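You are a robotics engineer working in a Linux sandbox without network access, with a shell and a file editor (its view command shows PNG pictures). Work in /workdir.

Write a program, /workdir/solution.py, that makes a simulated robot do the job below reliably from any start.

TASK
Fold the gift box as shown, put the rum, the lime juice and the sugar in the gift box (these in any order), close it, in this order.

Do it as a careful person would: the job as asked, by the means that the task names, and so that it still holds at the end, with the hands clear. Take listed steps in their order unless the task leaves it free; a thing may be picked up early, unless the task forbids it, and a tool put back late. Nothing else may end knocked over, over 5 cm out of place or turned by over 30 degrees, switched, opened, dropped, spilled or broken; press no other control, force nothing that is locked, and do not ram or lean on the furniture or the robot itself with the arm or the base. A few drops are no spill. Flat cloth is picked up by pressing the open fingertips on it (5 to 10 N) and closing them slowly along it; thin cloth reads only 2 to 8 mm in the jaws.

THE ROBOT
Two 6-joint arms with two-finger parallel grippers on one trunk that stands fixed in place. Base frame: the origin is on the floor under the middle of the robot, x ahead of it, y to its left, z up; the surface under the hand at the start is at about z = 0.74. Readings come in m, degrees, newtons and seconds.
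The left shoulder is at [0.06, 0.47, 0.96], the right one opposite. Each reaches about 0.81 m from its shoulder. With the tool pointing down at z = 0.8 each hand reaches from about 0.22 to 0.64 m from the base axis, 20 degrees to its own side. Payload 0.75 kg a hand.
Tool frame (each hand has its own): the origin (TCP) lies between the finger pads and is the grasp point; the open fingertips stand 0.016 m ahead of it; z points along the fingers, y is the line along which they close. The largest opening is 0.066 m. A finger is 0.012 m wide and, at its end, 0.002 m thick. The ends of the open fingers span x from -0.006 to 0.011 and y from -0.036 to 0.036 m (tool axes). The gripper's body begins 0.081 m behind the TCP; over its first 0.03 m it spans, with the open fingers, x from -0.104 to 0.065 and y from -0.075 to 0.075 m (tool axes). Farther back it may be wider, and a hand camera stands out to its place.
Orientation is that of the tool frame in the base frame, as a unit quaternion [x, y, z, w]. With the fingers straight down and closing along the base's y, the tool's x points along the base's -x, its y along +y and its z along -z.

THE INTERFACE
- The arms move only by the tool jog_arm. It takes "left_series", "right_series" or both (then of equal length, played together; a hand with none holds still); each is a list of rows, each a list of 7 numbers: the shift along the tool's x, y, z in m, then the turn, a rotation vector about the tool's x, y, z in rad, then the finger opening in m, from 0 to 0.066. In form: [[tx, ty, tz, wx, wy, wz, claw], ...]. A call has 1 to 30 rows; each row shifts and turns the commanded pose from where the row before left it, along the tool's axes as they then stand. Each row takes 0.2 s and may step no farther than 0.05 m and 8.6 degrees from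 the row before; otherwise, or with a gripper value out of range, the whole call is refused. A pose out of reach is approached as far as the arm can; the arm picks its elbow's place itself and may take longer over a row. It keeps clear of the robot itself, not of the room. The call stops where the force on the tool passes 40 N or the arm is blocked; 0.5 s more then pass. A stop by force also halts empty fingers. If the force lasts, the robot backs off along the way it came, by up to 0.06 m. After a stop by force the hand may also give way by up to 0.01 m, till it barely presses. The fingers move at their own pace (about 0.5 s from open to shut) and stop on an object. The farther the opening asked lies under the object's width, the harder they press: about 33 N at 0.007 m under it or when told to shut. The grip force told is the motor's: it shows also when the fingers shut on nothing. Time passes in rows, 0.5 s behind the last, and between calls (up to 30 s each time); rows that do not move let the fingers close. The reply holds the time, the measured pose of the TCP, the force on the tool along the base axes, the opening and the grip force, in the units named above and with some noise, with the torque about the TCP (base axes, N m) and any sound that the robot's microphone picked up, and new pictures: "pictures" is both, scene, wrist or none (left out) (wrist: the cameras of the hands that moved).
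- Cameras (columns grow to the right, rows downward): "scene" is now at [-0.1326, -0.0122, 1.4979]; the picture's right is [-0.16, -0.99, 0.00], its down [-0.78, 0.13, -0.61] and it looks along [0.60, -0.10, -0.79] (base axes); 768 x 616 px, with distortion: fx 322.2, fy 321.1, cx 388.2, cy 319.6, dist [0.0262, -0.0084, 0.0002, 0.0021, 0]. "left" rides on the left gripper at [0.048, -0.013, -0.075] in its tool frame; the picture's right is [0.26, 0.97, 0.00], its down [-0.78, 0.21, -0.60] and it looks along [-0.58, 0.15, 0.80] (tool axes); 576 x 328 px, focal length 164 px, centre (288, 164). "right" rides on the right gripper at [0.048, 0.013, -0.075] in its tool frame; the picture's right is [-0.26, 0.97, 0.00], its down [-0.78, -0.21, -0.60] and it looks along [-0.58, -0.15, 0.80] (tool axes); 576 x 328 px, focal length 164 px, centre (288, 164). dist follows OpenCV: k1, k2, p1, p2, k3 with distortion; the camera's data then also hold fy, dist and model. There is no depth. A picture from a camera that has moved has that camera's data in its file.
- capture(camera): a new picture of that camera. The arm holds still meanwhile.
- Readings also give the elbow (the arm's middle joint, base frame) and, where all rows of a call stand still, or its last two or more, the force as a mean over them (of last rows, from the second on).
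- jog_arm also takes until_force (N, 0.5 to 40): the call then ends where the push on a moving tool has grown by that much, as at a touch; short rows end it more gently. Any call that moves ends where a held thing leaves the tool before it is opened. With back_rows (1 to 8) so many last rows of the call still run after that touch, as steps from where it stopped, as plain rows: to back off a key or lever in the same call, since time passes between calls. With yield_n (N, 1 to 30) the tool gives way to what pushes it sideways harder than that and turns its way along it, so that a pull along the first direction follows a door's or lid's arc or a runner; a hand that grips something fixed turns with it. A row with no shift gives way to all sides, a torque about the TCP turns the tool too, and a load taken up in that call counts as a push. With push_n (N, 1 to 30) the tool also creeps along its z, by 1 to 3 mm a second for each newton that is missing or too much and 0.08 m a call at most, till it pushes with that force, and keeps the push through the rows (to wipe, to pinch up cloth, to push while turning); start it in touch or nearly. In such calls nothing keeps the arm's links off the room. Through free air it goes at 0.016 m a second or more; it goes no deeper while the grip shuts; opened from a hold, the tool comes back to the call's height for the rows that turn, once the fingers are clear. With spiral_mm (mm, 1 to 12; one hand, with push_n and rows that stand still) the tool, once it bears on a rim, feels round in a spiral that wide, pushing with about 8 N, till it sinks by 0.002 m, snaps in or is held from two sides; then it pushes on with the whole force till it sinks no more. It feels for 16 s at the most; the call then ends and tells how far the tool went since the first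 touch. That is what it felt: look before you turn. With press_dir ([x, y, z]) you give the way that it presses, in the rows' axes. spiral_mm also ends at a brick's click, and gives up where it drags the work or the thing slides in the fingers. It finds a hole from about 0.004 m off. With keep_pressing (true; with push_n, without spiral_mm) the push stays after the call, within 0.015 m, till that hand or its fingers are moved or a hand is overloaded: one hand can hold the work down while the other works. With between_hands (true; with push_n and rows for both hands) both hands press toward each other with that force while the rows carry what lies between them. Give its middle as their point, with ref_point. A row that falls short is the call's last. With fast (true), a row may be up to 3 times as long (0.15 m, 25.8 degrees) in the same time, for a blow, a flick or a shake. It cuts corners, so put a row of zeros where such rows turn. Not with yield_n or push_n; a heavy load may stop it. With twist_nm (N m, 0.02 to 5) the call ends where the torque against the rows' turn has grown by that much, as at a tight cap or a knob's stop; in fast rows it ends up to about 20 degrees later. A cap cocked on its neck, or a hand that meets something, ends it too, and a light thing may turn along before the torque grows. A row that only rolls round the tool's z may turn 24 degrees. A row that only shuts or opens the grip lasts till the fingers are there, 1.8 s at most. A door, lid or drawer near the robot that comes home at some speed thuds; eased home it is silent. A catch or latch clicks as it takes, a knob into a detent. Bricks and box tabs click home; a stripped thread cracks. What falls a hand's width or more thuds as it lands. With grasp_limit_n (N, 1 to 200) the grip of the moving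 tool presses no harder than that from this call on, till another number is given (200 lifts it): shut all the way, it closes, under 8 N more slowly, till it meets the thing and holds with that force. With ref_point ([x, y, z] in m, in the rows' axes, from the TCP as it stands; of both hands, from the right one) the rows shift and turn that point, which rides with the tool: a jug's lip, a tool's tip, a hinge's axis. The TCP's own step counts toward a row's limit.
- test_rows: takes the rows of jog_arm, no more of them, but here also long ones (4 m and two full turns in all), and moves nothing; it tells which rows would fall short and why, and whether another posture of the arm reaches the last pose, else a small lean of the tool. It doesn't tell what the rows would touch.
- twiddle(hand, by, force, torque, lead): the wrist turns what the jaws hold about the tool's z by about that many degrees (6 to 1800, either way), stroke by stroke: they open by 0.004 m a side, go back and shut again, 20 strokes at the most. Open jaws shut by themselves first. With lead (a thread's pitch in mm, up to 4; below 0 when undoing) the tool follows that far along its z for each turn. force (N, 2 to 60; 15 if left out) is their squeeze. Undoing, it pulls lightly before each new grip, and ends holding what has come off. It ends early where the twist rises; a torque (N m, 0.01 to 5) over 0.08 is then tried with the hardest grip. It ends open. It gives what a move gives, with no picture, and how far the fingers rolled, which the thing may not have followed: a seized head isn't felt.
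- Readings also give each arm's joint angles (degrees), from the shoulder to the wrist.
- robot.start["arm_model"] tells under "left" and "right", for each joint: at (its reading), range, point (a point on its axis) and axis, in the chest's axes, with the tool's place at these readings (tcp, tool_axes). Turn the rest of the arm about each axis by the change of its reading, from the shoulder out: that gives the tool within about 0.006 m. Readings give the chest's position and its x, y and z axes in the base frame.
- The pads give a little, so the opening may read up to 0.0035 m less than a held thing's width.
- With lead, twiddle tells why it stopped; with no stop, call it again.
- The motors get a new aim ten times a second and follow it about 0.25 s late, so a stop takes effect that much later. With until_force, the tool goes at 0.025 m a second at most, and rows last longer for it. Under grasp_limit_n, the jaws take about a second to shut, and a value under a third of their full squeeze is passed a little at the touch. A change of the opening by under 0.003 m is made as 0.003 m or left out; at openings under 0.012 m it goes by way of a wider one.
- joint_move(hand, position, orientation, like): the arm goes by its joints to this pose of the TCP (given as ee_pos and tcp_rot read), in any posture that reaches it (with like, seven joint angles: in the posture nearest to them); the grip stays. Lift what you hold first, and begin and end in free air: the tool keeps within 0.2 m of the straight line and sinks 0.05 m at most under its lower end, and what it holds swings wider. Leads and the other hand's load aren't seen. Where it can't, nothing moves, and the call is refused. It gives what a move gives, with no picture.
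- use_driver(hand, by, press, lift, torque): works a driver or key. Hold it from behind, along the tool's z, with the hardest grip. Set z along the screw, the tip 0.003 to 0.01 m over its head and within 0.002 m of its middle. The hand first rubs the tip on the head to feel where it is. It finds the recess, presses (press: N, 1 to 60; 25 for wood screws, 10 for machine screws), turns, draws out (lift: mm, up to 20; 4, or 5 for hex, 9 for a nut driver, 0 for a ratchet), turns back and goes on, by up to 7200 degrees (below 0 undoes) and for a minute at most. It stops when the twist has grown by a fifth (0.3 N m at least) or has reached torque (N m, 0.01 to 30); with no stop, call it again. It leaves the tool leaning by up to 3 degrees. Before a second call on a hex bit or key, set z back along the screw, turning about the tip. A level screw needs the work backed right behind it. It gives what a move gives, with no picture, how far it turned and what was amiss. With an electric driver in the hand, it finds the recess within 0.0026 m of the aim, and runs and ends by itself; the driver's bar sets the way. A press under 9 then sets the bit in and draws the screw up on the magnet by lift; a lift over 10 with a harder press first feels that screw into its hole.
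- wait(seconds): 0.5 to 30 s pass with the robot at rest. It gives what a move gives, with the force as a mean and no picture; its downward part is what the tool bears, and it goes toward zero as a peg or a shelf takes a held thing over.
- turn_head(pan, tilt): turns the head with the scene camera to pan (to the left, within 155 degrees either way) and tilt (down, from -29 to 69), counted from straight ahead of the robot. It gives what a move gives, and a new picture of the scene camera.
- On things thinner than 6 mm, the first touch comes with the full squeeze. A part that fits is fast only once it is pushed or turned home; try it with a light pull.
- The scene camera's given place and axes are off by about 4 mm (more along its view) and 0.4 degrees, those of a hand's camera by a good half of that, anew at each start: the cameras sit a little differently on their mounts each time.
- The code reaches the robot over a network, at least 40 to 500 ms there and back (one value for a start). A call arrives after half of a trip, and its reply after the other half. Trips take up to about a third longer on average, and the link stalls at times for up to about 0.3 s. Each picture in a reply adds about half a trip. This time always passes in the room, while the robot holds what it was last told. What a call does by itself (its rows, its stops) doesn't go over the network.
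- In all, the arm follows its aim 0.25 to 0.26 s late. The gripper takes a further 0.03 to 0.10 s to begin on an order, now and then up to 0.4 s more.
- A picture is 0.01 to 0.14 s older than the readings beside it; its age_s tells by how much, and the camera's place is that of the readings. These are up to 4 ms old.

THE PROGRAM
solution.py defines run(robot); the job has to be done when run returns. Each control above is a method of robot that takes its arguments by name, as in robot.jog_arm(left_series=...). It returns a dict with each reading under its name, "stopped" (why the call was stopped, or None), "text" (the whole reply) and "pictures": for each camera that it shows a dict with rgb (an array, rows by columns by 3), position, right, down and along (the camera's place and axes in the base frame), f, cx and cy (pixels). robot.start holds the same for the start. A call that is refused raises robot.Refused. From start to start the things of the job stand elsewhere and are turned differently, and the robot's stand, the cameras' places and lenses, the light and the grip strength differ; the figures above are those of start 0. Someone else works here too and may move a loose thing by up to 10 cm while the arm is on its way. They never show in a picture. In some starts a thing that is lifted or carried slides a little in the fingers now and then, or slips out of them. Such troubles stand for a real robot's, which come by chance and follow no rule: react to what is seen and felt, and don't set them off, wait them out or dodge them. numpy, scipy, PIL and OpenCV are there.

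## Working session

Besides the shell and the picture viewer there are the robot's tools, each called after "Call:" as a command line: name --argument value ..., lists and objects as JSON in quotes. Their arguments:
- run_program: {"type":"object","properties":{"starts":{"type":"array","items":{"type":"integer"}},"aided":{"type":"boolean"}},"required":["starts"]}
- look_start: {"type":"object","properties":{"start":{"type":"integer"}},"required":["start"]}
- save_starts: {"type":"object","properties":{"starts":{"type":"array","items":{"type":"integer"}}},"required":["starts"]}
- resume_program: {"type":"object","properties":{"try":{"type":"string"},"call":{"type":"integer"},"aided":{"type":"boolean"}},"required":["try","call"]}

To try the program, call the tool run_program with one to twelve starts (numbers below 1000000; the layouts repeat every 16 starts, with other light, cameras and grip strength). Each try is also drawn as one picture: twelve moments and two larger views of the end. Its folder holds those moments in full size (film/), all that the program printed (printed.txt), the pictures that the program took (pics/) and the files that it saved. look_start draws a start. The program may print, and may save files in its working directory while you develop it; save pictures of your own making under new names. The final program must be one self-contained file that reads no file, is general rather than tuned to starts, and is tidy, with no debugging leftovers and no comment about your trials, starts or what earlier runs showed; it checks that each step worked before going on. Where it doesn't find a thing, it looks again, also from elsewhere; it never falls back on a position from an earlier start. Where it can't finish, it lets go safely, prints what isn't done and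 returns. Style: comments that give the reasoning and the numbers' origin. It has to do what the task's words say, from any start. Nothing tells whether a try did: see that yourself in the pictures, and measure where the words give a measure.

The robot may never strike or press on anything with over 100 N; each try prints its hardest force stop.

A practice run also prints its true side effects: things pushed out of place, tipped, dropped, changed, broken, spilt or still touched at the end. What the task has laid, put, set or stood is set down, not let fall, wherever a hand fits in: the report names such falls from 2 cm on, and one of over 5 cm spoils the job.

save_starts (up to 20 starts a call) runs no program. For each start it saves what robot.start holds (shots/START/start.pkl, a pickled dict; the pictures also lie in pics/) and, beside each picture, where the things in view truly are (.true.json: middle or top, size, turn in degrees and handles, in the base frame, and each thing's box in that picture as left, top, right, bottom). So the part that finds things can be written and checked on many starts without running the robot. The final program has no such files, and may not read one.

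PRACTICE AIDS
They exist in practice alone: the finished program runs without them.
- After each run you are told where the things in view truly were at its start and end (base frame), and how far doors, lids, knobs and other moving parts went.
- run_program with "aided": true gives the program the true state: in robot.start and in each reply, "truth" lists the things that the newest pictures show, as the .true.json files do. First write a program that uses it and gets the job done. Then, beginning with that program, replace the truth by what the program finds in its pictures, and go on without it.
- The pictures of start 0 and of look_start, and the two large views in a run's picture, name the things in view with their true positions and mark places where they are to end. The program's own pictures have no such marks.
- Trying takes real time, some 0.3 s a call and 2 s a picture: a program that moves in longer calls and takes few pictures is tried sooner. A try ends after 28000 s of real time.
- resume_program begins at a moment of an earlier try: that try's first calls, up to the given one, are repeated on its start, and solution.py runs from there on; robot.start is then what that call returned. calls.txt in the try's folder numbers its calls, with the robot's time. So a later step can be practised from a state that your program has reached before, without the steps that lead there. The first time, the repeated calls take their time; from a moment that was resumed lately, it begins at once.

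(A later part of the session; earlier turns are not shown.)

```bash
mkdir -p /workdir/dev; cd /workdir/dev; cat > geo.py <<'E'
import numpy as np, cv2, json, pickle
from scipy.spatial.transform import Rotation as Rot
def cam_R(p): 
    R=np.array([p['right'],p['down'],p['along']],float)
    u,s,vt=np.linalg.svd(R); return u@vt
def cam_K(p): return np.array([[p['f'],0,p['cx']],[0,p.get('fy',p['f']),p['cy']],[0,0,1.]])
def project(p,X):
    X=np.asarray(X,float); c=(X-np.array(p['position']))@cam_R(p).T
    x,y=c[...,0]/c[...,2],c[...,1]/c[...,2]
    if 'dist' in p:
        k1,k2,p1,p2,k3=p['dist']; r2=x*x+y*y; f=1+r2*(k1+r2*(k2+r2*k3))
        x,y=x*f+2*p1*x*y+p2*(r2+2*x*x), y*f+p1*(r2+2*y*y)+2*p2*x*y
    return np.stack([p['f']*x+p['cx'],p.get('fy',p['f'])*y+p['cy']],-1)
def ray(p,uv):
    uv=np.asarray(uv,float).reshape(-1,1,2)
    n=cv2.undistortPoints(uv,cam_K(p),np.array(p.get('dist',np.zeros(5)),float)).reshape(-1,2)
    return np.c_[n,np.ones(len(n))]@cam_R(p)
def on_plane(p,uv,z):
    d=ray(p,uv); o=np.array(p['position']); return o+d*((z-o[2])/d[:,2:3])
def load(path):
    p=json.load(open(path.replace('.png','.json'))); p['rgb']=cv2.imread(path)[:,:,::-1].copy(); return p
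def truth(i):
    T={}
    for c in ['left','right','scene']:
        for t in json.load(open(f'/workdir/shots/{i}/pics/000_{c}.true.json'))['things']: T[t['name']]=t
    return T
def box_pose(T):
    b=T['gift box']
    if 'gift box front wall' in T and 'gift box lid' in T:
        d=np.array(T['gift box front wall']['centre'][:2])-np.array(T['gift box lid']['centre'][:2]); a=np.arctan2(d[1],d[0])-np.pi/2
    else: a=np.radians((b['yaw']+360)%360-180)
    return np.array([b['centre'][0],b['centre'][1],a])
def start(i): return pickle.load(open(f'/workdir/shots/{i}/start.pkl','rb'))
E
python3 - <<'E'
from geo import *
from PIL import Image
out=[]
acc=[]
for i in range(16):
    p=start(i)['pictures']['scene']; x,y,a=box_pose(truth(i))
    U,V=np.meshgrid(np.arange(0.42,-0.42,-0.0005)*-1,np.arange(0.17,-0.17,-0.0005))
    v=-U; u=V
    X=np.stack([x+u*np.cos(a)-v*np.sin(a),y+u*np.sin(a)+v*np.cos(a),np.full(u.shape,0.743)],-1)
    m=project(p,X).astype(np.float32)
    im=cv2.remap(p['rgb'],m[...,0],m[...,1],cv2.INTER_CUBIC)
    acc.append(im)
Image.fromarray(np.vstack([acc[2],acc[9]])[:,360:]).save('/tmp/top.png')
p=start(0)['pictures']['scene']
print(on_plane(p,[[276,280],[408,281],[165,243],[535,209]],0.74))
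E
```

```text
[[ 0.66365373  0.22880132  0.74      ]
 [ 0.5891098  -0.19664204  0.74      ]
 [ 0.91695459  0.62952014  0.74      ]
 [ 0.8976718  -0.77400517  0.74      ]]
```

View /tmp/top.png

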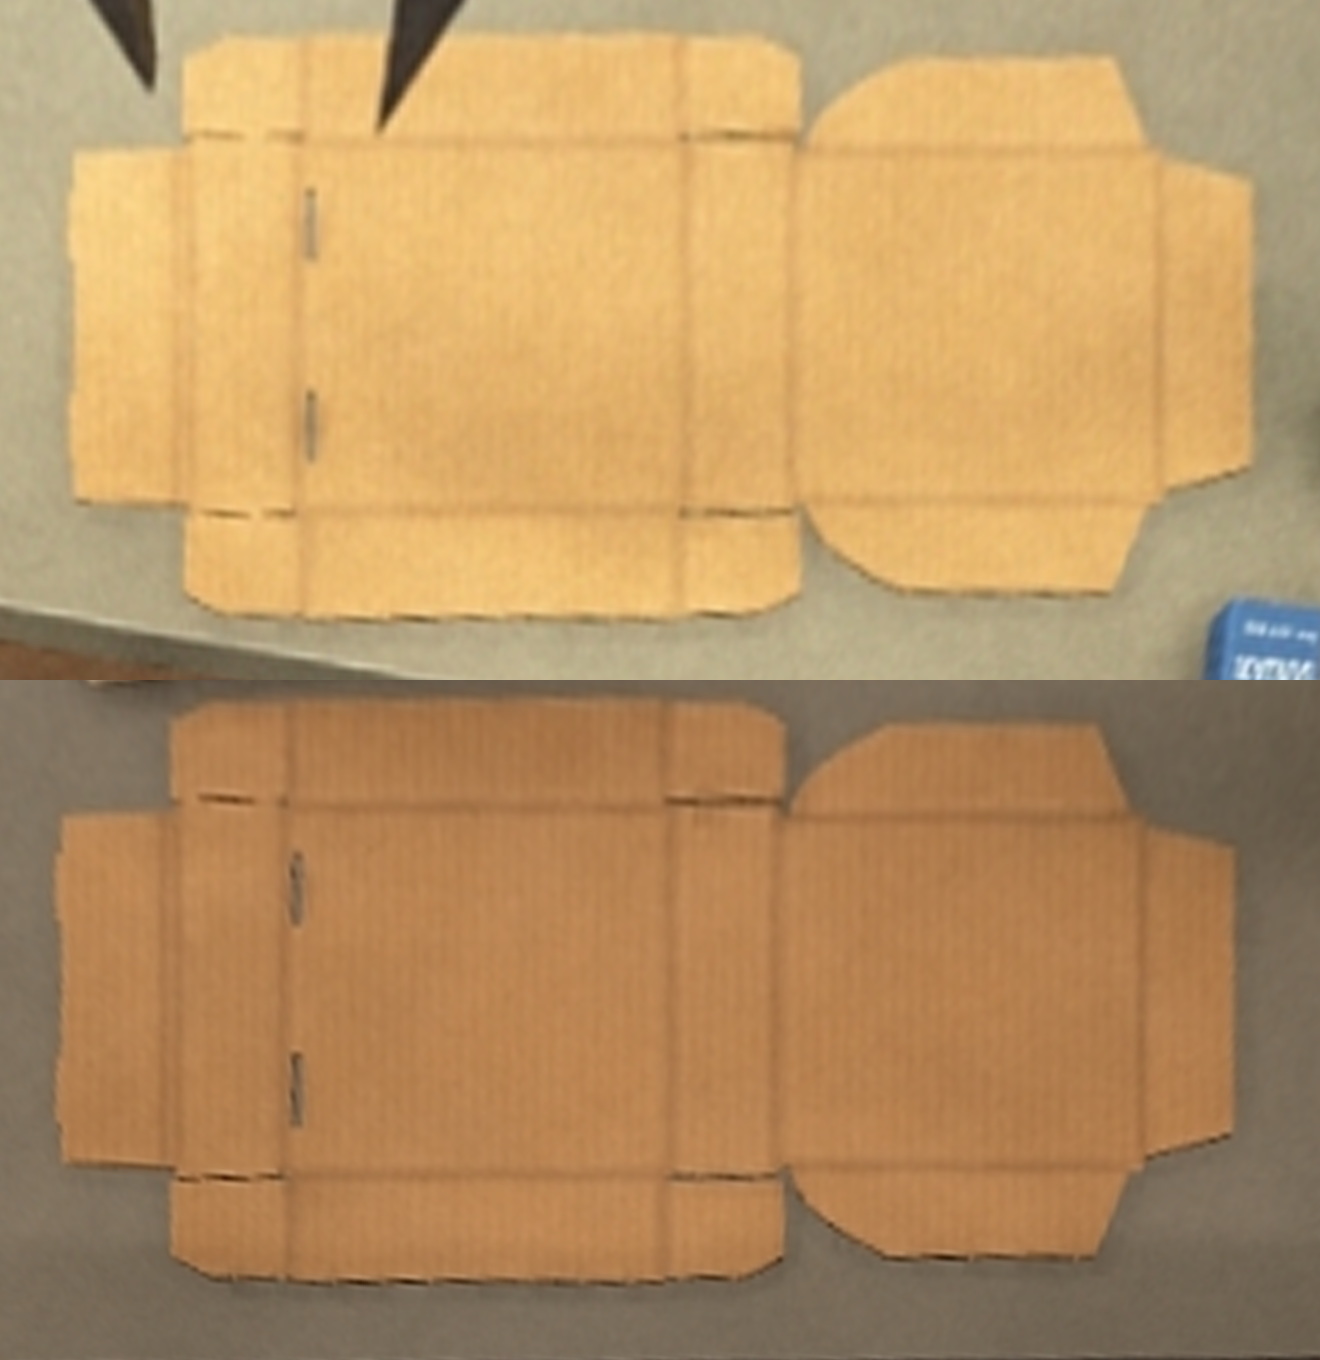

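```bash
cd /workdir; cat > dev/base0.py <<'E'
import numpy as np, cv2
from scipy.spatial.transform import Rotation as Rot
np.set_printoptions(precision=4,suppress=True,linewidth=200)
DOWN=np.array([[-1.,0,0],[0,1,0],[0,0,-1]])
def Rz(d): return Rot.from_euler('z',d,degrees=True).as_matrix()
def Ry(d): return Rot.from_euler('y',d,degrees=True).as_matrix()
def Rx(d): return Rot.from_euler('x',d,degrees=True).as_matrix()
class Bot:
    def __init__(s,robot):
        s.r=robot; s.last=robot.start
        s.cmd={h:s.meas(h) for h in ('left','right')}
        s.grip={h:s.last[h+'_gripper_width'] for h in ('left','right')}
    def meas(s,h): return np.array(s.last[h+'_ee_pos']),Rot.from_quat(s.last[h+'_tcp_rot']).as_matrix()
    def show(s,h,tag=''):
        p,R=s.meas(h); P,Q=s.cmd[h]
        print(tag,h,'t',s.last['time'],'p',p,'err mm',((p-P)*1000).round(1),'rot',np.degrees(Rot.from_matrix(R@Q.T).as_rotvec()).round(1),'F',s.last[h+'_contact_force'],'w',s.last[h+'_gripper_width'],s.last['stopped'],'q',s.last[h+'_joint angles'])
    def go(s,h,p,R=None,g=None,step=0.03,n=None,**kw):
        P,Q=s.cmd[h]; p=np.array(p,float); R=Q if R is None else R
        g=s.grip[h] if g is None else g
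        w=Rot.from_matrix(Q.T@R).as_rotvec()
        n=n or int(max(1,np.ceil(np.linalg.norm(p-P)/step),np.ceil(np.degrees(np.linalg.norm(w))/8)))
        rows=[]
        for i in range(n):
            Qi=Q@Rot.from_rotvec(w*i/n).as_matrix()
            rows.append([*(Qi.T@(p-P)/n),*(w/n),g])
        rows=[[float(x) for x in r] for r in rows]
        for k in range(0,n,30):
            s.last=s.r.jog_arm(**{h+'_series':rows[k:k+30]},**kw)
        s.cmd[h]=(p,R); s.grip[h]=g
        return s.last
E
cat dev/base0.py > solution.py; cat >> solution.py <<'E'
def run(robot):
    b=Bot(robot)
    for i in range(2):
        b.go('left',b.cmd['left'][0]); b.show('left','zero')
    print(b.last['text'])
    # card
    b.go('left',[0.50,0.08,0.95],Rz(-25)@Ry(-25)@DOWN,pictures='both'); b.show('left')
    for i in range(3):
        b.go('left',b.cmd['left'][0]); b.show('left','zero')
    b.go('left',[0.54,0.08,0.93],Rz(-25)@Ry(-25)@DOWN,pictures='wrist'); b.show('left')
    b.go('left',[0.54,0.0,0.93],Rz(-25)@Ry(-25)@DOWN,pictures='wrist'); b.show('left')
    b.go('left',[0.40,0.35,1.0],DOWN,g=0.0,pictures='both'); b.show('left')
    b.go('left',[0.36,0.25,0.80],DOWN,pictures='both'); b.show('left')
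    b.go('left',[0.36,0.25,0.745],DOWN,until_force=5,pictures='both'); b.show('left')
    print(b.last['text'])
    b.cmd['left']=b.meas('left')
    for i in range(3):
        b.go('left',b.cmd['left'][0]); b.show('left','zero')
    b.go('left',b.cmd['left'][0]+[0,0,0.05]); b.show('left','up')
    print(robot.turn_head(pan=0,tilt=50).keys())
E
```

```text
(no output)
```

Call:
run_program --starts '[0]' --aided true

```text
start 0: the program ran to its end; ended at 23 s after 16 calls; force stops 0; side effects: none; picture: runs/002_start0/film.png
truly, at the start (base frame, m): gift box middle [0.375, -0.069, 0.741], turned -167.0 degrees; rum middle [0.313, 0.324, 0.751], turned 140.0 degrees; gift box inside top [0.375, -0.071, 0.743], turned -167.0 degrees; lime juice middle [0.274, -0.44, 0.75], turned -178.0 degrees; sugar middle [0.512, -0.509, 0.751], turned -35.0 degrees; gift box front wall middle [0.347, 0.051, 0.741], turned to -0.0 degrees (shut 90.0, open 0.0); gift box wall top middle [0.34, 0.08, 0.741], turned to -0.0 degrees (shut 90.0, open 0.0); gift box inner wall middle [0.334, 0.108, 0.741], turned to -0.0 degrees (shut 90.0, open 0.0); gift box left front ear middle [0.462, 0.076, 0.741], turned to -0.0 degrees (shut 90.0, open 0.0); gift box right front ear middle [0.232, 0.023, 0.741], turned to -0.0 degrees (shut 90.0, open 0.0); gift box lid flap middle [0.454, -0.415, 0.741], turned to 0.0 degrees (shut 90.0, open 0.0); gift box left side middle [0.49, -0.043, 0.741], turned to 0.0 degrees (shut 90.0, open 0.0); gift box right side middle [0.259, -0.096, 0.741], turned to 0.0 degrees (shut 90.0, open 0.0); gift box right lid wing middle [0.324, -0.332, 0.741], turned to 0.0 degrees (shut 90.0, open 0.0); gift box lid middle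 [0.429, -0.305, 0.741], turned to 0.0 degrees (shut 90.0, open 0.0); gift box back wall middle [0.402, -0.19, 0.741], turned to -0.0 degrees (shut 90.0, open 0.0)
truly, at the end (base frame, m): gift box middle [0.375, -0.069, 0.741], turned -167.0 degrees; rum middle [0.313, 0.324, 0.751], turned 140.0 degrees; gift box inside top [0.375, -0.071, 0.743], turned -167.0 degrees; lime juice middle [0.274, -0.44, 0.75], turned -178.0 degrees; sugar middle [0.512, -0.509, 0.751], turned -35.0 degrees; gift box inner wall middle [0.334, 0.108, 0.741], turned to -0.0 degrees (shut 90.0, open 0.0); gift box wall top middle [0.34, 0.08, 0.741], turned to -0.0 degrees (shut 90.0, open 0.0); gift box front wall middle [0.347, 0.051, 0.741], turned to -0.0 degrees (shut 90.0, open 0.0); gift box left front ear middle [0.462, 0.076, 0.741], turned to -0.0 degrees (shut 90.0, open 0.0); gift box right front ear middle [0.232, 0.023, 0.741], turned to -0.0 degrees (shut 90.0, open 0.0); gift box lid flap middle [0.454, -0.415, 0.741], turned to 0.0 degrees (shut 90.0, open 0.0); gift box left side middle [0.49, -0.043, 0.741], turned to 0.0 degrees (shut 90.0, open 0.0); gift box right lid wing middle [0.324, -0.332, 0.741], turned to 0.0 degrees (shut 90.0, open 0.0); gift box lid middle [0.429, -0.305, 0.741], turned to 0.0 degrees (shut 90.0, open 0.0); gift box right side middle [0.259, -0.096, 0.741], turned to 0.0 degrees (shut 90.0, open 0.0); gift box left lid wing middle [0.535, -0.284, 0.741], turned to 0.0 degrees (shut 90.0, open 0.0)
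truly, parts that move: gift box front wall turns from 90 (shut) to 0 (open) degrees: -0 at the start, -0 to -0 on the way, -0 at the end; gift box wall top turns from 90 (shut) to 0 (open) degrees: -0 at the start, -0 to -0 on the way, -0 at the end; gift box inner wall turns from 90 (shut) to 0 (open) degrees: -0 at the start, -0 to -0 on the way, -0 at the end; gift box left front ear turns from 90 (shut) to 0 (open) degrees: -0 at the start, -0 to -0 on the way, -0 at the end; gift box right front ear turns from 90 (shut) to 0 (open) degrees: -0 at the start, -0 to -0 on the way, -0 at the end; gift box lid flap turns from 90 (shut) to 0 (open) degrees: 0 at the start, 0 to 0 on the way, 0 at the end; gift box left side turns from 90 (shut) to 0 (open) degrees: 0 at the start, 0 to 0 on the way, 0 at the end; gift box right side turns from 90 (shut) to 0 (open) degrees: 0 at the start, 0 to 0 on the way, 0 at the end
, 17.5]
 left t 14.6 p [0.3627 0.256  0.8078] err mm [2.7 6.  7.8] rot [-1.1 -0.8  0.2] F [3.5, -1.8, 4.2] w 0.0 None q [35.0, 19.6, 0.0, 116.1, 0.8, 43.0, 34.5]
 left t 17.9 p [0.3632 0.2549 0.7559] err mm [ 3.2  4.9 10.9] rot [-1.1 -0.7  0.3] F [0.3, -0.1, 5.1] w 0.0 stopped in row 2 (left hand): the force on the tool changed by as much as was asked; the commanded pose now lies on the row's line, as far along as the tool got q [35.1, 27.5, 0.0, 116.6, 0.9, 34.8, 34.6]
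time: 17.9
left_ee_pos: [0.3632, 0.2549, 0.7559]
left_tcp_rot: [-0.003, 1.0, -0.01, 0.006]
left_contact_force: [0.3, -0.1, 5.1]
left_wrist_torque: [-0.06, -0.07, -0.04]
left_gripper_width: 0.0
left_grasp_force: 23.5
left_joint angles: [35.1, 27.5, 0.0, 116.6, 0.9, 34.8, 34.6]
left_elbow: [0.2172, 0.36, 1.199]
right_ee_pos: [0.3886, -0.4407, 1.0571]
right_tcp_rot: [0.0, 1.0, -0.001, -0.005]
right_contact_force: [3.3, 0.8, 2.9]
right_wrist_torque: [-0.07, 0.18, -0.02]
right_gripper_width: 0.066
right_grasp_force: 0.0
right_joint angles: [5.1, -5.1, 0.0, 96.5, 0.0, 89.3, 5.1]
right_elbow: [0.0919, -0.4672, 1.264]
left joints allow a turn about the tool's z of: [210.0, -140.0]
chest position: [-0.0003, -0.0, 0.9601]
chest axes: [[1.0, 0.0, 0.0002], [0.0, 1.0, 0.0], [-0.0002, 0.0, 1.0]]
head pan, tilt: [-9.4, 52.5]
stopped in row 2 (left hand): the force on the tool changed by as much as was asked; the commanded pose now lies on the row's line, as far along as the tool got
zero left t 18.9 p [0.3632 0.2549 0.756 ] err mm [0.  0.  0.1] rot [0. 0. 0.] F [0.3, -0.1, 3.7] w 0.0 None q [35.1, 27.5, 0.0, 116.6, 0.9, 34.8, 34.6]
zero left t 19.8 p [0.3632 0.2549 0.756 ] err mm [0.  0.  0.1] rot [0. 0. 0.] F [1.2, -0.4, 1.8] w 0.0 None q [35.1, 27.5, 0.0, 116.6, 0.9, 34.8, 34.6]
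zero left t 20.7 p [0.3631 0.2549 0.756 ] err mm [-0.1  0.   0.1] rot [0. 0. 0.] F [1.3, -0.9, 1.6] w 0.0 None q [35.1, 27.5, 0.0, 116.6, 0.9, 34.8, 34.6]
up left t 21.7 p [0.3578 0.2582 0.7954] err mm [ -5.4   3.3 -10.5] rot [ 0.8  1.  -0.1] F [-0.8, 0.1, -6.7] w 0.0 None q [35.1, 21.3, 0.0, 116.6, 0.9, 42.2, 34.6]
dict_keys(['stopped', 'text', 'time', 'left_ee_pos', 'left_tcp_rot', 'left_contact_force', 'left_wrist_torque', 'left_gripper_width', 'left_grasp_force', 'left_joint angles', 'left_elbow', 'right_ee_pos', 'right_tcp_rot', 'right_contact_force', 'right_wrist_torque', 'right_gripper_width', 'right_grasp_force', 'right_joint angles', 'right_elbow', 'chest position', 'chest axes', 'head pan, tilt', 'truth', 'pictures'])
```

```bash
cd /workdir; ls runs/002_start0 runs/002_start0/*/; grep -E "^( left|zero|up)" runs/002_start0/printed.txt | head -12; cat runs/002_start0/calls.txt | cut -c1-200; python3 - <<'E'
from PIL import Image
import glob
fs=sorted(glob.glob('runs/002_start0/pics/*left.png'))
print(fs)
W=Image.new('RGB',(1728,656*2))
for k,f in enumerate(fs[1:3]): W.paste(Image.open(f).rotate(180).crop((100,0,476,215)).resize((1152,656),Image.LANCZOS),(0,656*k))
for k,f in enumerate(fs[3:7]): W.paste(Image.open(f).rotate(180),(1152,328*k))
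W.save('/tmp/a.png')
E
```

```text
runs/002_start0:
calls.txt
film
film.png
pics
printed.txt
solution.py

runs/002_start0/film/:
00_0s.png
01_4s.png
02_4s.png
03_9s.png
04_12s.png
05_12s.png
06_15s.png
07_15s.png
08_18s.png
09_23s.png
10_23s.png
11_23s.png

runs/002_start0/pics/:
000_left.json
000_left.png
000_right.json
000_right.png
000_scene.json
000_scene.png
003_left.json
003_left.png
003_scene.json
003_scene.png
007_left.json
007_left.png
008_left.json
008_left.png
010_left.json
010_left.png
010_scene.json
010_scene.png
011_left.json
011_left.png
011_scene.json
011_scene.png
012_left.json
012_left.png
012_scene.json
012_scene.png
017_scene.json
017_scene.png
zero left t 0.8 p [0.3516 0.0487 1.0322] err mm [0.1 0.  0.1] rot [0. 0. 0.] F [-6.2, 9.6, -4.7] w 0.066 None q [55.4, 35.2, 0.0, 43.1, 0.0, 102.6, 55.2]
zero left t 1.7 p [0.3516 0.0486 1.0324] err mm [ 0.1 -0.1  0.3] rot [0. 0. 0.] F [-5.2, 9.2, -4.5] w 0.066 None q [55.4, 35.2, 0.0, 43.0, 0.0, 102.6, 55.2]
 left t 3.5 p [0.4987 0.0782 0.9455] err mm [-1.3 -1.8 -4.5] rot [0.2 0.8 0.2] F [8.4, -9.1, 1.7] w 0.066 None q [44.3, 33.4, 0.0, 66.2, -9.0, 57.9, 22.8]
zero left t 4.5 p [0.4994 0.0784 0.9447] err mm [-0.6 -1.6 -5.3] rot [0.  0.8 0.1] F [8.4, -8.6, 2.4] w 0.066 None q [44.3, 33.4, 0.0, 66.4, -9.0, 57.5, 22.7]
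zero left t 5.4 p [0.4994 0.0785 0.9446] err mm [-0.6 -1.5 -5.4] rot [0.  0.8 0.1] F [8.6, -7.9, 2.9] w 0.066 None q [44.3, 33.3, 0.0, 66.4, -9.0, 57.5, 22.7]
zero left t 6.2 p [0.4994 0.0786 0.9445] err mm [-0.6 -1.4 -5.5] rot [0.1 0.9 0. ] F [7.0, -7.5, 1.9] w 0.066 None q [44.3, 33.3, 0.0, 66.5, -9.0, 57.5, 22.7]
 left t 7.3 p [0.5367 0.0794 0.9336] err mm [-3.3 -0.6  3.6] rot [-0.5  0.1  0. ] F [-14.5, 11.1, -3.9] w 0.066 None q [41.4, 39.5, 0.0, 58.0, -7.5, 58.5, 19.0]
 left t 8.7 p [0.5403 0.0096 0.9334] err mm [0.3 9.6 3.4] rot [-0.5  0.1 -0.1] F [-7.0, 7.9, -1.2] w 0.066 None q [46.3, 61.8, 0.0, 15.6, -8.5, 79.1, 21.2]
 left t 12.2 p [0.4024 0.3576 0.9946] err mm [ 2.4  7.6 -5.4] rot [-0.7  0.2  0. ] F [10.0, -3.2, 0.5] w 0.0 None q [17.8, 1.5, 0.0, 100.9, 0.8, 77.6, 17.5]
 left t 14.6 p [0.3627 0.256  0.8078] err mm [2.7 6.  7.8] rot [-1.1 -0.8  0.2] F [3.5, -1.8, 4.2] w 0.0 None q [35.0, 19.6, 0.0, 116.1, 0.8, 43.0, 34.5]
 left t 17.9 p [0.3632 0.2549 0.7559] err mm [ 3.2  4.9 10.9] rot [-1.1 -0.7  0.3] F [0.3, -0.1, 5.1] w 0.0 stopped in row 2 (left hand): the force on the tool changed by as much as was asked; the commanded pose now lies on the row's line, as far along as the tool got q [35.1, 27.5, 0.0, 116.6, 0.9, 34.8, 34.6]
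zero left t 18.9 p [0.3632 0.2549 0.756 ] err mm [0.  0.  0.1] rot [0. 0. 0.] F [0.3, -0.1, 3.7] w 0.0 None q [35.1, 27.5, 0.0, 116.6, 0.9, 34.8, 34.6]
1 0.8 s jog_arm
2 1.7 s jog_arm
3 3.5 s jog_arm
4 4.5 s jog_arm
5 5.4 s jog_arm
6 6.2 s jog_arm
7 7.3 s jog_arm
8 8.7 s jog_arm
9 12.2 s jog_arm
10 14.6 s jog_arm
11 17.9 s jog_arm
12 18.9 s jog_arm
13 19.8 s jog_arm
14 20.7 s jog_arm
15 21.7 s jog_arm
16 23.0 s turn_head
['runs/002_start0/pics/000_left.png', 'runs/002_start0/pics/003_left.png', 'runs/002_start0/pics/007_left.png', 'runs/002_start0/pics/008_left.png', 'runs/002_start0/pics/010_left.png', 'runs/002_start0/pics/011_left.png', 'runs/002_start0/pics/012_left.png']
```

View /tmp/a.png

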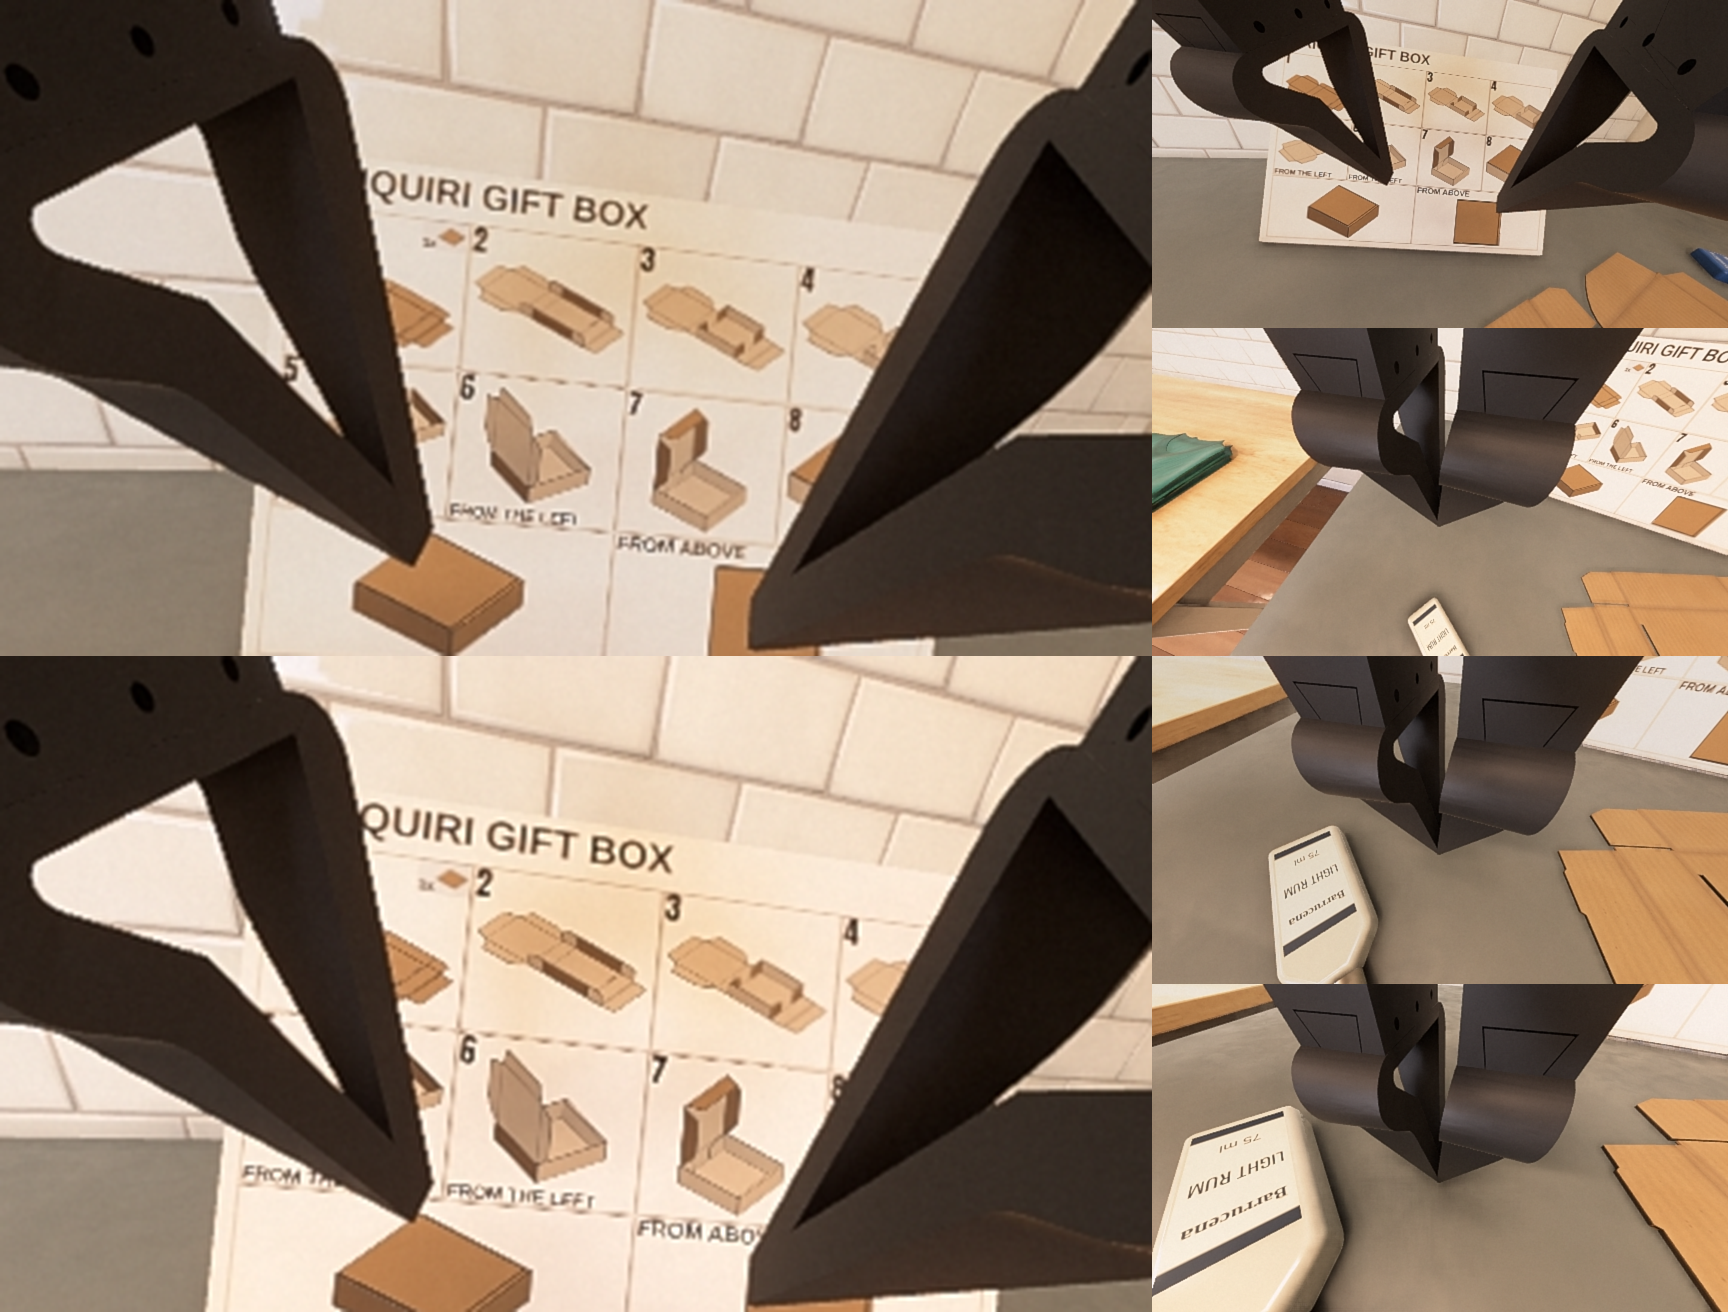

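View /workdir/runs/002_start0/film.png

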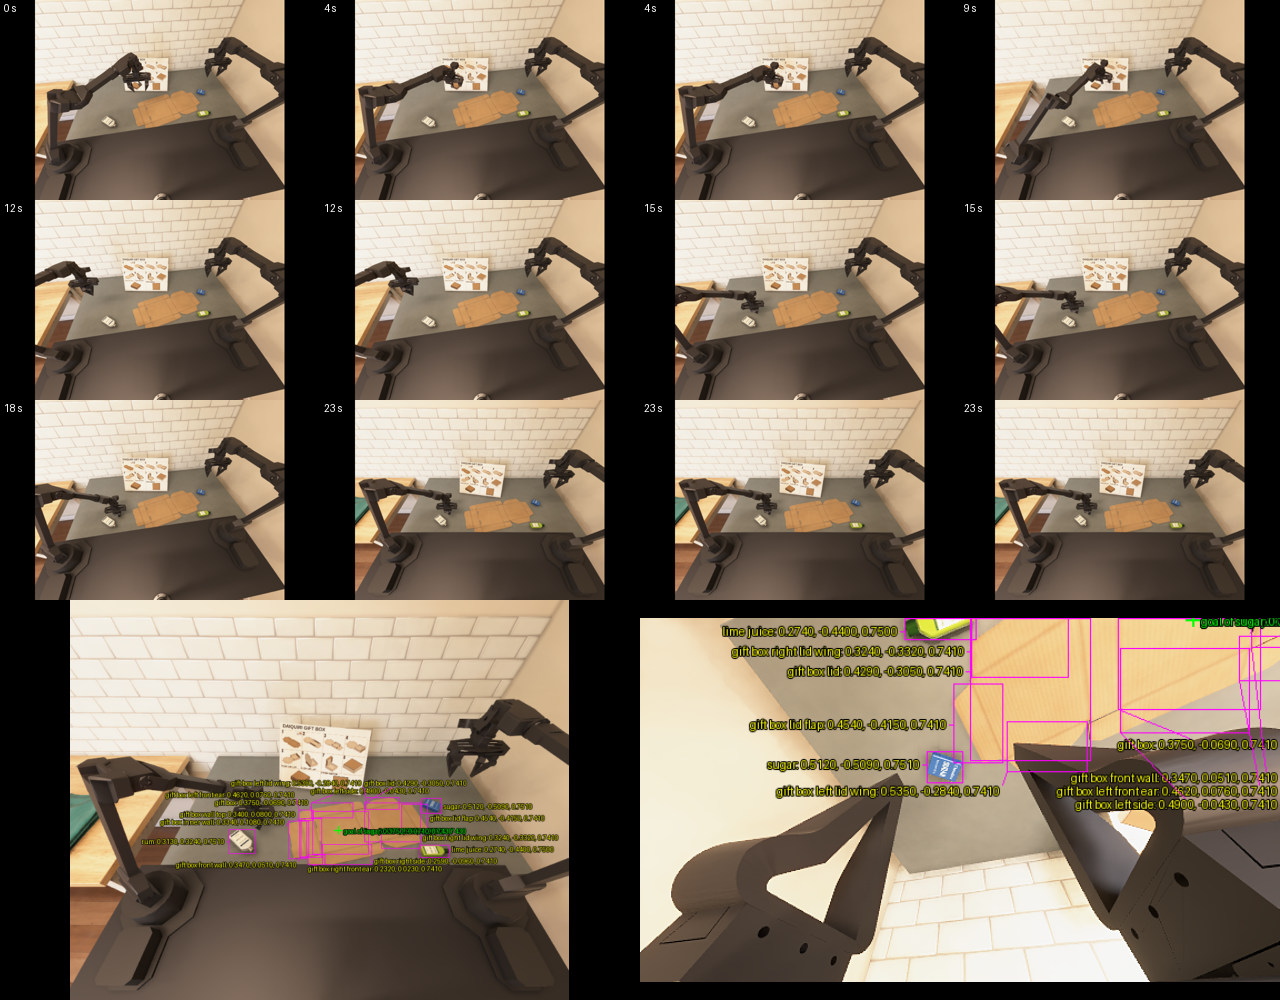

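```bash
cd /workdir; cat > dev/kin0.py <<'E'
J6=[0,1,3,4,5,6]
class Arm:
    def __init__(s,m,chest):
        s.ax=np.array(m['axis'])[J6]; s.ax/=np.linalg.norm(s.ax,axis=1)[:,None]
        s.pt=np.array(m['point'])[J6]+chest; s.q0=np.radians(np.array(m['at'])[J6]); s.lim=np.radians(np.array(m['range'])[J6])
        s.p0=np.array(m['tcp'])+chest; u,_,vt=np.linalg.svd(np.array(m['tool_axes']).T); s.R0=u@vt
    def fk(s,q):
        R=np.eye(3); t=np.zeros(3); A=[];P=[]
        for i in range(6):
            A.append(R@s.ax[i]); P.append(R@s.pt[i]+t)
            Ri=Rot.from_rotvec(s.ax[i]*(q[i]-s.q0[i])).as_matrix()
            t=t+R@(s.pt[i]-Ri@s.pt[i]); R=R@Ri
        p=R@s.p0+t; A=np.array(A);P=np.array(P)
        return p,R@s.R0,np.vstack([np.cross(A,p-P).T,A.T]),P
    def ik(s,p,R,q):
        q=np.array(q,float)
        for i in range(60):
            P,Q,J,_=s.fk(q); e=np.r_[p-P,Rot.from_matrix(R@Q.T).as_rotvec()]
            if np.abs(e).max()<1e-6: break
            d=np.linalg.solve(J.T@J+1e-5*np.eye(6),J.T@e); q=np.clip(q+d*min(1,0.3/np.abs(d).max()),s.lim[:,0],s.lim[:,1])
        return q,np.abs(e).max()
E
cat dev/base0.py dev/kin0.py > solution.py; cat >> solution.py <<'E'
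import pickle
def run(robot):
    b=Bot(robot); log=[]
    def rec(tag):
        log.append((tag,{h:(b.cmd[h][0].copy(),b.cmd[h][1].copy()) for h in b.cmd},{k:v for k,v in b.last.items() if k not in('pictures','truth')}))
    # look at the left hand with the right camera
    b.go('left',[0.36,0.16,0.95],DOWN); 
    b.go('right',[0.36,-0.2,1.0],Rz(90)@Ry(-80)@DOWN); b.show('right')
    b.go('right',[0.36,0.0,0.99],Rz(90)@Ry(-80)@DOWN); b.show('right')
    for a in (0,-45,-90,-135,-180):
        b.go('left',[0.36,0.16,0.95],Rz(a)@DOWN); b.show('left'); rec('view'); robot.capture(camera='right'); 
        if a in(0,-90): robot.capture(camera='scene')
    b.go('left',[0.36,0.16,0.95],Rz(-90)@DOWN,g=0); b.go('left',[0.36,0.16,0.95]); robot.capture(camera='right')
    b.go('left',[0.36,0.2,0.95],DOWN,g=0.066)
    b.go('right',[0.36,-0.25,0.95],DOWN)
    rng=np.random.default_rng(0)
    for h,c,R0 in (('left',[0.36,0.18,0.88],Rz(-45)@Ry(-20)@DOWN),('right',[0.36,-0.18,0.88],Rz(45)@Ry(-20)@DOWN)):
        for i in range(25):
            b.go(h,np.array(c)+rng.uniform(-.06,.06,3),Rot.from_rotvec(rng.uniform(-.3,.3,3)).as_matrix()@R0,step=rng.choice([0.005,0.02])); rec(h)
        for ax in range(3):
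            for sgn in (1,-1):
                for i in range(8):
                    b.go(h,b.cmd[h][0]+np.eye(3)[ax]*0.004*sgn); rec(h+'s')
        b.go(h,np.array(c)*[1,1.8,1.1],DOWN)
    pickle.dump((robot.start['arm_model'],log),open('log.pkl','wb'))
E
```

```text
(no output)
```

Call:
run_program --starts '[9]'

```text
start 9: the program crashed; ended at 0 s after 1 calls; force stops 0; side effects: none; picture: runs/003_start9/film.png
truly, at the start (base frame, m): gift box middle [0.406, 0.096, 0.741], turned 180.0 degrees; rum middle [0.667, 0.404, 0.751], turned 123.0 degrees; gift box inside top [0.405, 0.094, 0.743], turned 180.0 degrees; lime juice middle [0.609, -0.444, 0.75], turned 69.0 degrees; sugar middle [0.325, -0.393, 0.751], turned -136.0 degrees; gift box front wall middle [0.406, 0.219, 0.741], turned to -0.0 degrees (shut 90.0, open 0.0); gift box wall top middle [0.407, 0.249, 0.741], turned to -0.0 degrees (shut 90.0, open 0.0); gift box right front ear middle [0.288, 0.219, 0.741], turned to -0.0 degrees (shut 90.0, open 0.0); gift box inner wall middle [0.407, 0.278, 0.741], turned to -0.0 degrees (shut 90.0, open 0.0); gift box right side middle [0.287, 0.097, 0.741], turned to 0.0 degrees (shut 90.0, open 0.0); gift box left front ear middle [0.524, 0.217, 0.741], turned to -0.0 degrees (shut 90.0, open 0.0); gift box right lid wing middle [0.296, -0.148, 0.741], turned to 0.0 degrees (shut 90.0, open 0.0); gift box left side middle [0.524, 0.095, 0.741], turned to 0.0 degrees (shut 90.0, open 0.0); gift box lid middle [0.404, -0.145, 0.741], turned to 0.0 degrees (shut 90.0, open 0.0); gift box right back ear middle [0.287, -0.026, 0.741], turned to 0.0 degrees (shut 90.0, open 0.0); gift box back wall middle [0.405, -0.027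, 0.741], turned to -0.0 degrees (shut 90.0, open 0.0)
truly, at the end (base frame, m): gift box middle [0.406, 0.096, 0.741], turned 180.0 degrees; rum middle [0.667, 0.404, 0.751], turned 123.0 degrees; gift box inside top [0.405, 0.094, 0.743], turned 180.0 degrees; lime juice middle [0.609, -0.444, 0.75], turned 69.0 degrees; sugar middle [0.325, -0.393, 0.751], turned -136.0 degrees; gift box front wall middle [0.406, 0.219, 0.741], turned to -0.0 degrees (shut 90.0, open 0.0); gift box wall top middle [0.407, 0.249, 0.741], turned to -0.0 degrees (shut 90.0, open 0.0); gift box right front ear middle [0.288, 0.219, 0.741], turned to -0.0 degrees (shut 90.0, open 0.0); gift box inner wall middle [0.407, 0.278, 0.741], turned to -0.0 degrees (shut 90.0, open 0.0); gift box right side middle [0.287, 0.097, 0.741], turned to 0.0 degrees (shut 90.0, open 0.0); gift box left front ear middle [0.524, 0.217, 0.741], turned to -0.0 degrees (shut 90.0, open 0.0); gift box right lid wing middle [0.296, -0.148, 0.741], turned to 0.0 degrees (shut 90.0, open 0.0); gift box left side middle [0.524, 0.095, 0.741], turned to 0.0 degrees (shut 90.0, open 0.0); gift box lid middle [0.404, -0.145, 0.741], turned to 0.0 degrees (shut 90.0, open 0.0); gift box right back ear middle [0.287, -0.026, 0.741], turned to 0.0 degrees (shut 90.0, open 0.0); gift box back wall middle [0.405, -0.027, 0.741], turned to -0.0 degrees (shut 90.0, open 0.0)
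truly, parts that move: gift box front wall turns from 90 (shut) to 0 (open) degrees: -0 at the start, -0 to -0 on the way, -0 at the end; gift box wall top turns from 90 (shut) to 0 (open) degrees: -0 at the start, -0 to -0 on the way, -0 at the end; gift box right front ear turns from 90 (shut) to 0 (open) degrees: -0 at the start, -0 to -0 on the way, -0 at the end; gift box inner wall turns from 90 (shut) to 0 (open) degrees: -0 at the start, -0 to -0 on the way, -0 at the end; gift box right side turns from 90 (shut) to 0 (open) degrees: 0 at the start, 0 to 0 on the way, 0 at the end; gift box left front ear turns from 90 (shut) to 0 (open) degrees: -0 at the start, -0 to -0 on the way, -0 at the end; gift box right lid wing turns from 90 (shut) to 0 (open) degrees: 0 at the start, 0 to 0 on the way, 0 at the end; gift box left side turns from 90 (shut) to 0 (open) degrees: 0 at the start, 0 to 0 on the way, 0 at the end
Traceback (most recent call last):
  File "solution.py", line 58, in run
    b.go('left',[0.36,0.16,0.95],DOWN);
    ~~~~^^^^^^^^^^^^^^^^^^^^^^^^^^^^^^
  File "solution.py", line 28, in go
    s.last=s.r.jog_arm(**{h+'_series':rows[k:k+30]},**kw)
           ~~~~~~~~~~~^^^^^^^^^^^^^^^^^^^^^^^^^^^^^^^^^^^
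Refused: 0.0661 is not a number from 0 to 0.066
```

```bash
cd /workdir; sed -i "s/s.grip={h:s.last\[h+'_gripper_width'\] for/s.grip={h:min(0.066,s.last[h+'_gripper_width']) for/" solution.py dev/base0.py
```

```text
(no output)
```

Call:
run_program --starts '[9]' --aided true

```text
start 9: the program ran to its end; ended at 258 s after 169 calls; force stops 0; side effects: none; picture: runs/004_start9/film.png
truly, at the start (base frame, m): gift box middle [0.406, 0.096, 0.741], turned 180.0 degrees; rum middle [0.667, 0.404, 0.751], turned 123.0 degrees; gift box inside top [0.405, 0.094, 0.743], turned 180.0 degrees; lime juice middle [0.609, -0.444, 0.75], turned 69.0 degrees; sugar middle [0.325, -0.393, 0.751], turned -136.0 degrees; gift box front wall middle [0.406, 0.219, 0.741], turned to -0.0 degrees (shut 90.0, open 0.0); gift box wall top middle [0.407, 0.249, 0.741], turned to -0.0 degrees (shut 90.0, open 0.0); gift box right front ear middle [0.288, 0.219, 0.741], turned to -0.0 degrees (shut 90.0, open 0.0); gift box inner wall middle [0.407, 0.278, 0.741], turned to -0.0 degrees (shut 90.0, open 0.0); gift box right side middle [0.287, 0.097, 0.741], turned to 0.0 degrees (shut 90.0, open 0.0); gift box left front ear middle [0.524, 0.217, 0.741], turned to -0.0 degrees (shut 90.0, open 0.0); gift box right lid wing middle [0.296, -0.148, 0.741], turned to 0.0 degrees (shut 90.0, open 0.0); gift box left side middle [0.524, 0.095, 0.741], turned to 0.0 degrees (shut 90.0, open 0.0); gift box lid middle [0.404, -0.145, 0.741], turned to 0.0 degrees (shut 90.0, open 0.0); gift box right back ear middle [0.287, -0.026, 0.741], turned to 0.0 degrees (shut 90.0, open 0.0); gift box back wall middle [0.405, -0.027, 0.741], turned to -0.0 degrees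 (shut 90.0, open 0.0)
truly, at the end (base frame, m): gift box middle [0.406, 0.096, 0.741], turned 180.0 degrees; rum middle [0.667, 0.404, 0.751], turned 123.0 degrees; gift box inside top [0.405, 0.094, 0.743], turned 180.0 degrees; lime juice middle [0.609, -0.444, 0.75], turned 69.0 degrees; sugar middle [0.325, -0.393, 0.751], turned -136.0 degrees; gift box lid flap middle [0.403, -0.259, 0.741], turned to 0.0 degrees (shut 90.0, open 0.0); gift box inner wall middle [0.407, 0.278, 0.741], turned to -0.0 degrees (shut 90.0, open 0.0); gift box wall top middle [0.407, 0.249, 0.741], turned to -0.0 degrees (shut 90.0, open 0.0); gift box front wall middle [0.406, 0.219, 0.741], turned to -0.0 degrees (shut 90.0, open 0.0); gift box right front ear middle [0.288, 0.219, 0.741], turned to -0.0 degrees (shut 90.0, open 0.0); gift box lid middle [0.404, -0.145, 0.741], turned to 0.0 degrees (shut 90.0, open 0.0); gift box right lid wing middle [0.296, -0.148, 0.741], turned to 0.0 degrees (shut 90.0, open 0.0); gift box left front ear middle [0.524, 0.217, 0.741], turned to -0.0 degrees (shut 90.0, open 0.0); gift box left lid wing middle [0.511, -0.15, 0.741], turned to 0.0 degrees (shut 90.0, open 0.0); gift box right side middle [0.287, 0.097, 0.741], turned to 0.0 degrees (shut 90.0, open 0.0); gift box left side middle [0.524, 0.095, 0.741], turned to 0.0 degrees (shut 90.0, open 0.0)
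truly, parts that move: gift box front wall turns from 90 (shut) to 0 (open) degrees: -0 at the start, -0 to -0 on the way, -0 at the end; gift box wall top turns from 90 (shut) to 0 (open) degrees: -0 at the start, -0 to -0 on the way, -0 at the end; gift box right front ear turns from 90 (shut) to 0 (open) degrees: -0 at the start, -0 to -0 on the way, -0 at the end; gift box inner wall turns from 90 (shut) to 0 (open) degrees: -0 at the start, -0 to -0 on the way, -0 at the end; gift box right side turns from 90 (shut) to 0 (open) degrees: 0 at the start, 0 to 0 on the way, 0 at the end; gift box left front ear turns from 90 (shut) to 0 (open) degrees: -0 at the start, -0 to -0 on the way, -0 at the end; gift box right lid wing turns from 90 (shut) to 0 (open) degrees: 0 at the start, 0 to 0 on the way, 0 at the end; gift box left side turns from 90 (shut) to 0 (open) degrees: 0 at the start, 0 to 0 on the way, 0 at the end
 right t 4.9 p [ 0.3563 -0.2005  1.002 ] err mm [-3.7 -0.5  2. ] rot [ 0.1  0.3 -0.3] F [-7.7, -1.2, 1.3] w 0.0661 None q [13.9, 6.8, 0.0, 128.9, 93.1, 73.0, -134.7]
 right t 6.9 p [ 0.3588 -0.0032  0.9925] err mm [-1.2 -3.2  2.5] rot [-0.  -0.2  0.1] F [-7.4, -7.4, 1.2] w 0.0661 None q [42.1, 22.2, 0.0, 106.5, 110.8, 51.3, -132.5]
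 left t 8.0 p [0.3613 0.1599 0.9554] err mm [ 1.3 -0.1  5.4] rot [-0.3 -0.3 -0.1] F [0.3, 1.7, 1.3] w 0.0661 None q [45.8, 16.1, 0.0, 88.7, 0.1, 74.7, 45.6]
 left t 10.3 p [0.3608 0.1598 0.9551] err mm [ 0.8 -0.2  5.1] rot [-0.5 -0.3  0.2] F [-0.7, 0.9, 2.7] w 0.0661 None q [45.8, 16.1, 0.0, 88.7, 0.1, 74.7, 1.0]
 left t 12.5 p [0.3605 0.1596 0.9543] err mm [ 0.5 -0.4  4.3] rot [-0.4 -0.2  0.4] F [-0.4, -0.1, 1.7] w 0.0661 None q [45.9, 16.1, 0.0, 88.9, 0.1, 74.6, -43.8]
 left t 14.8 p [0.3609 0.1592 0.954 ] err mm [ 0.9 -0.8  4. ] rot [-0.5 -0.3  0.3] F [-2.1, 2.4, 0.3] w 0.0661 None q [45.9, 16.2, 0.0, 88.9, 0.0, 74.4, -88.8]
 left t 16.9 p [0.3605 0.1592 0.9536] err mm [ 0.5 -0.8  3.6] rot [-0.5 -0.2  0.3] F [-2.2, 1.7, 0.2] w 0.0661 None q [45.9, 16.2, 0.0, 88.9, 0.2, 74.4, -133.9]
```

```bash
cd /workdir; ls runs/004_start9 runs/004_start9/pics | tr '\n' ' '; python3 - <<'E'
from PIL import Image
import glob
fs=sorted(glob.glob('runs/004_start9/pics/*right.png'))
W=Image.new('RGB',(1728,656))
for k,f in enumerate(fs[1:7]): W.paste(Image.open(f),(576*(k%3),328*(k//3)))
W.save('/tmp/a.png')
E
```

```text
runs/004_start9: calls.txt film film.png log.pkl pics printed.txt solution.py  runs/004_start9/pics: 000_left.json 000_left.png 000_right.json 000_right.png 000_scene.json 000_scene.png 006_right.json 006_right.png 007_scene.json 007_scene.png 009_right.json 009_right.png 011_right.json 011_right.png 012_scene.json 012_scene.png 014_right.json 014_right.png 016_right.json 016_right.png 020_right.json 020_right.png 
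```

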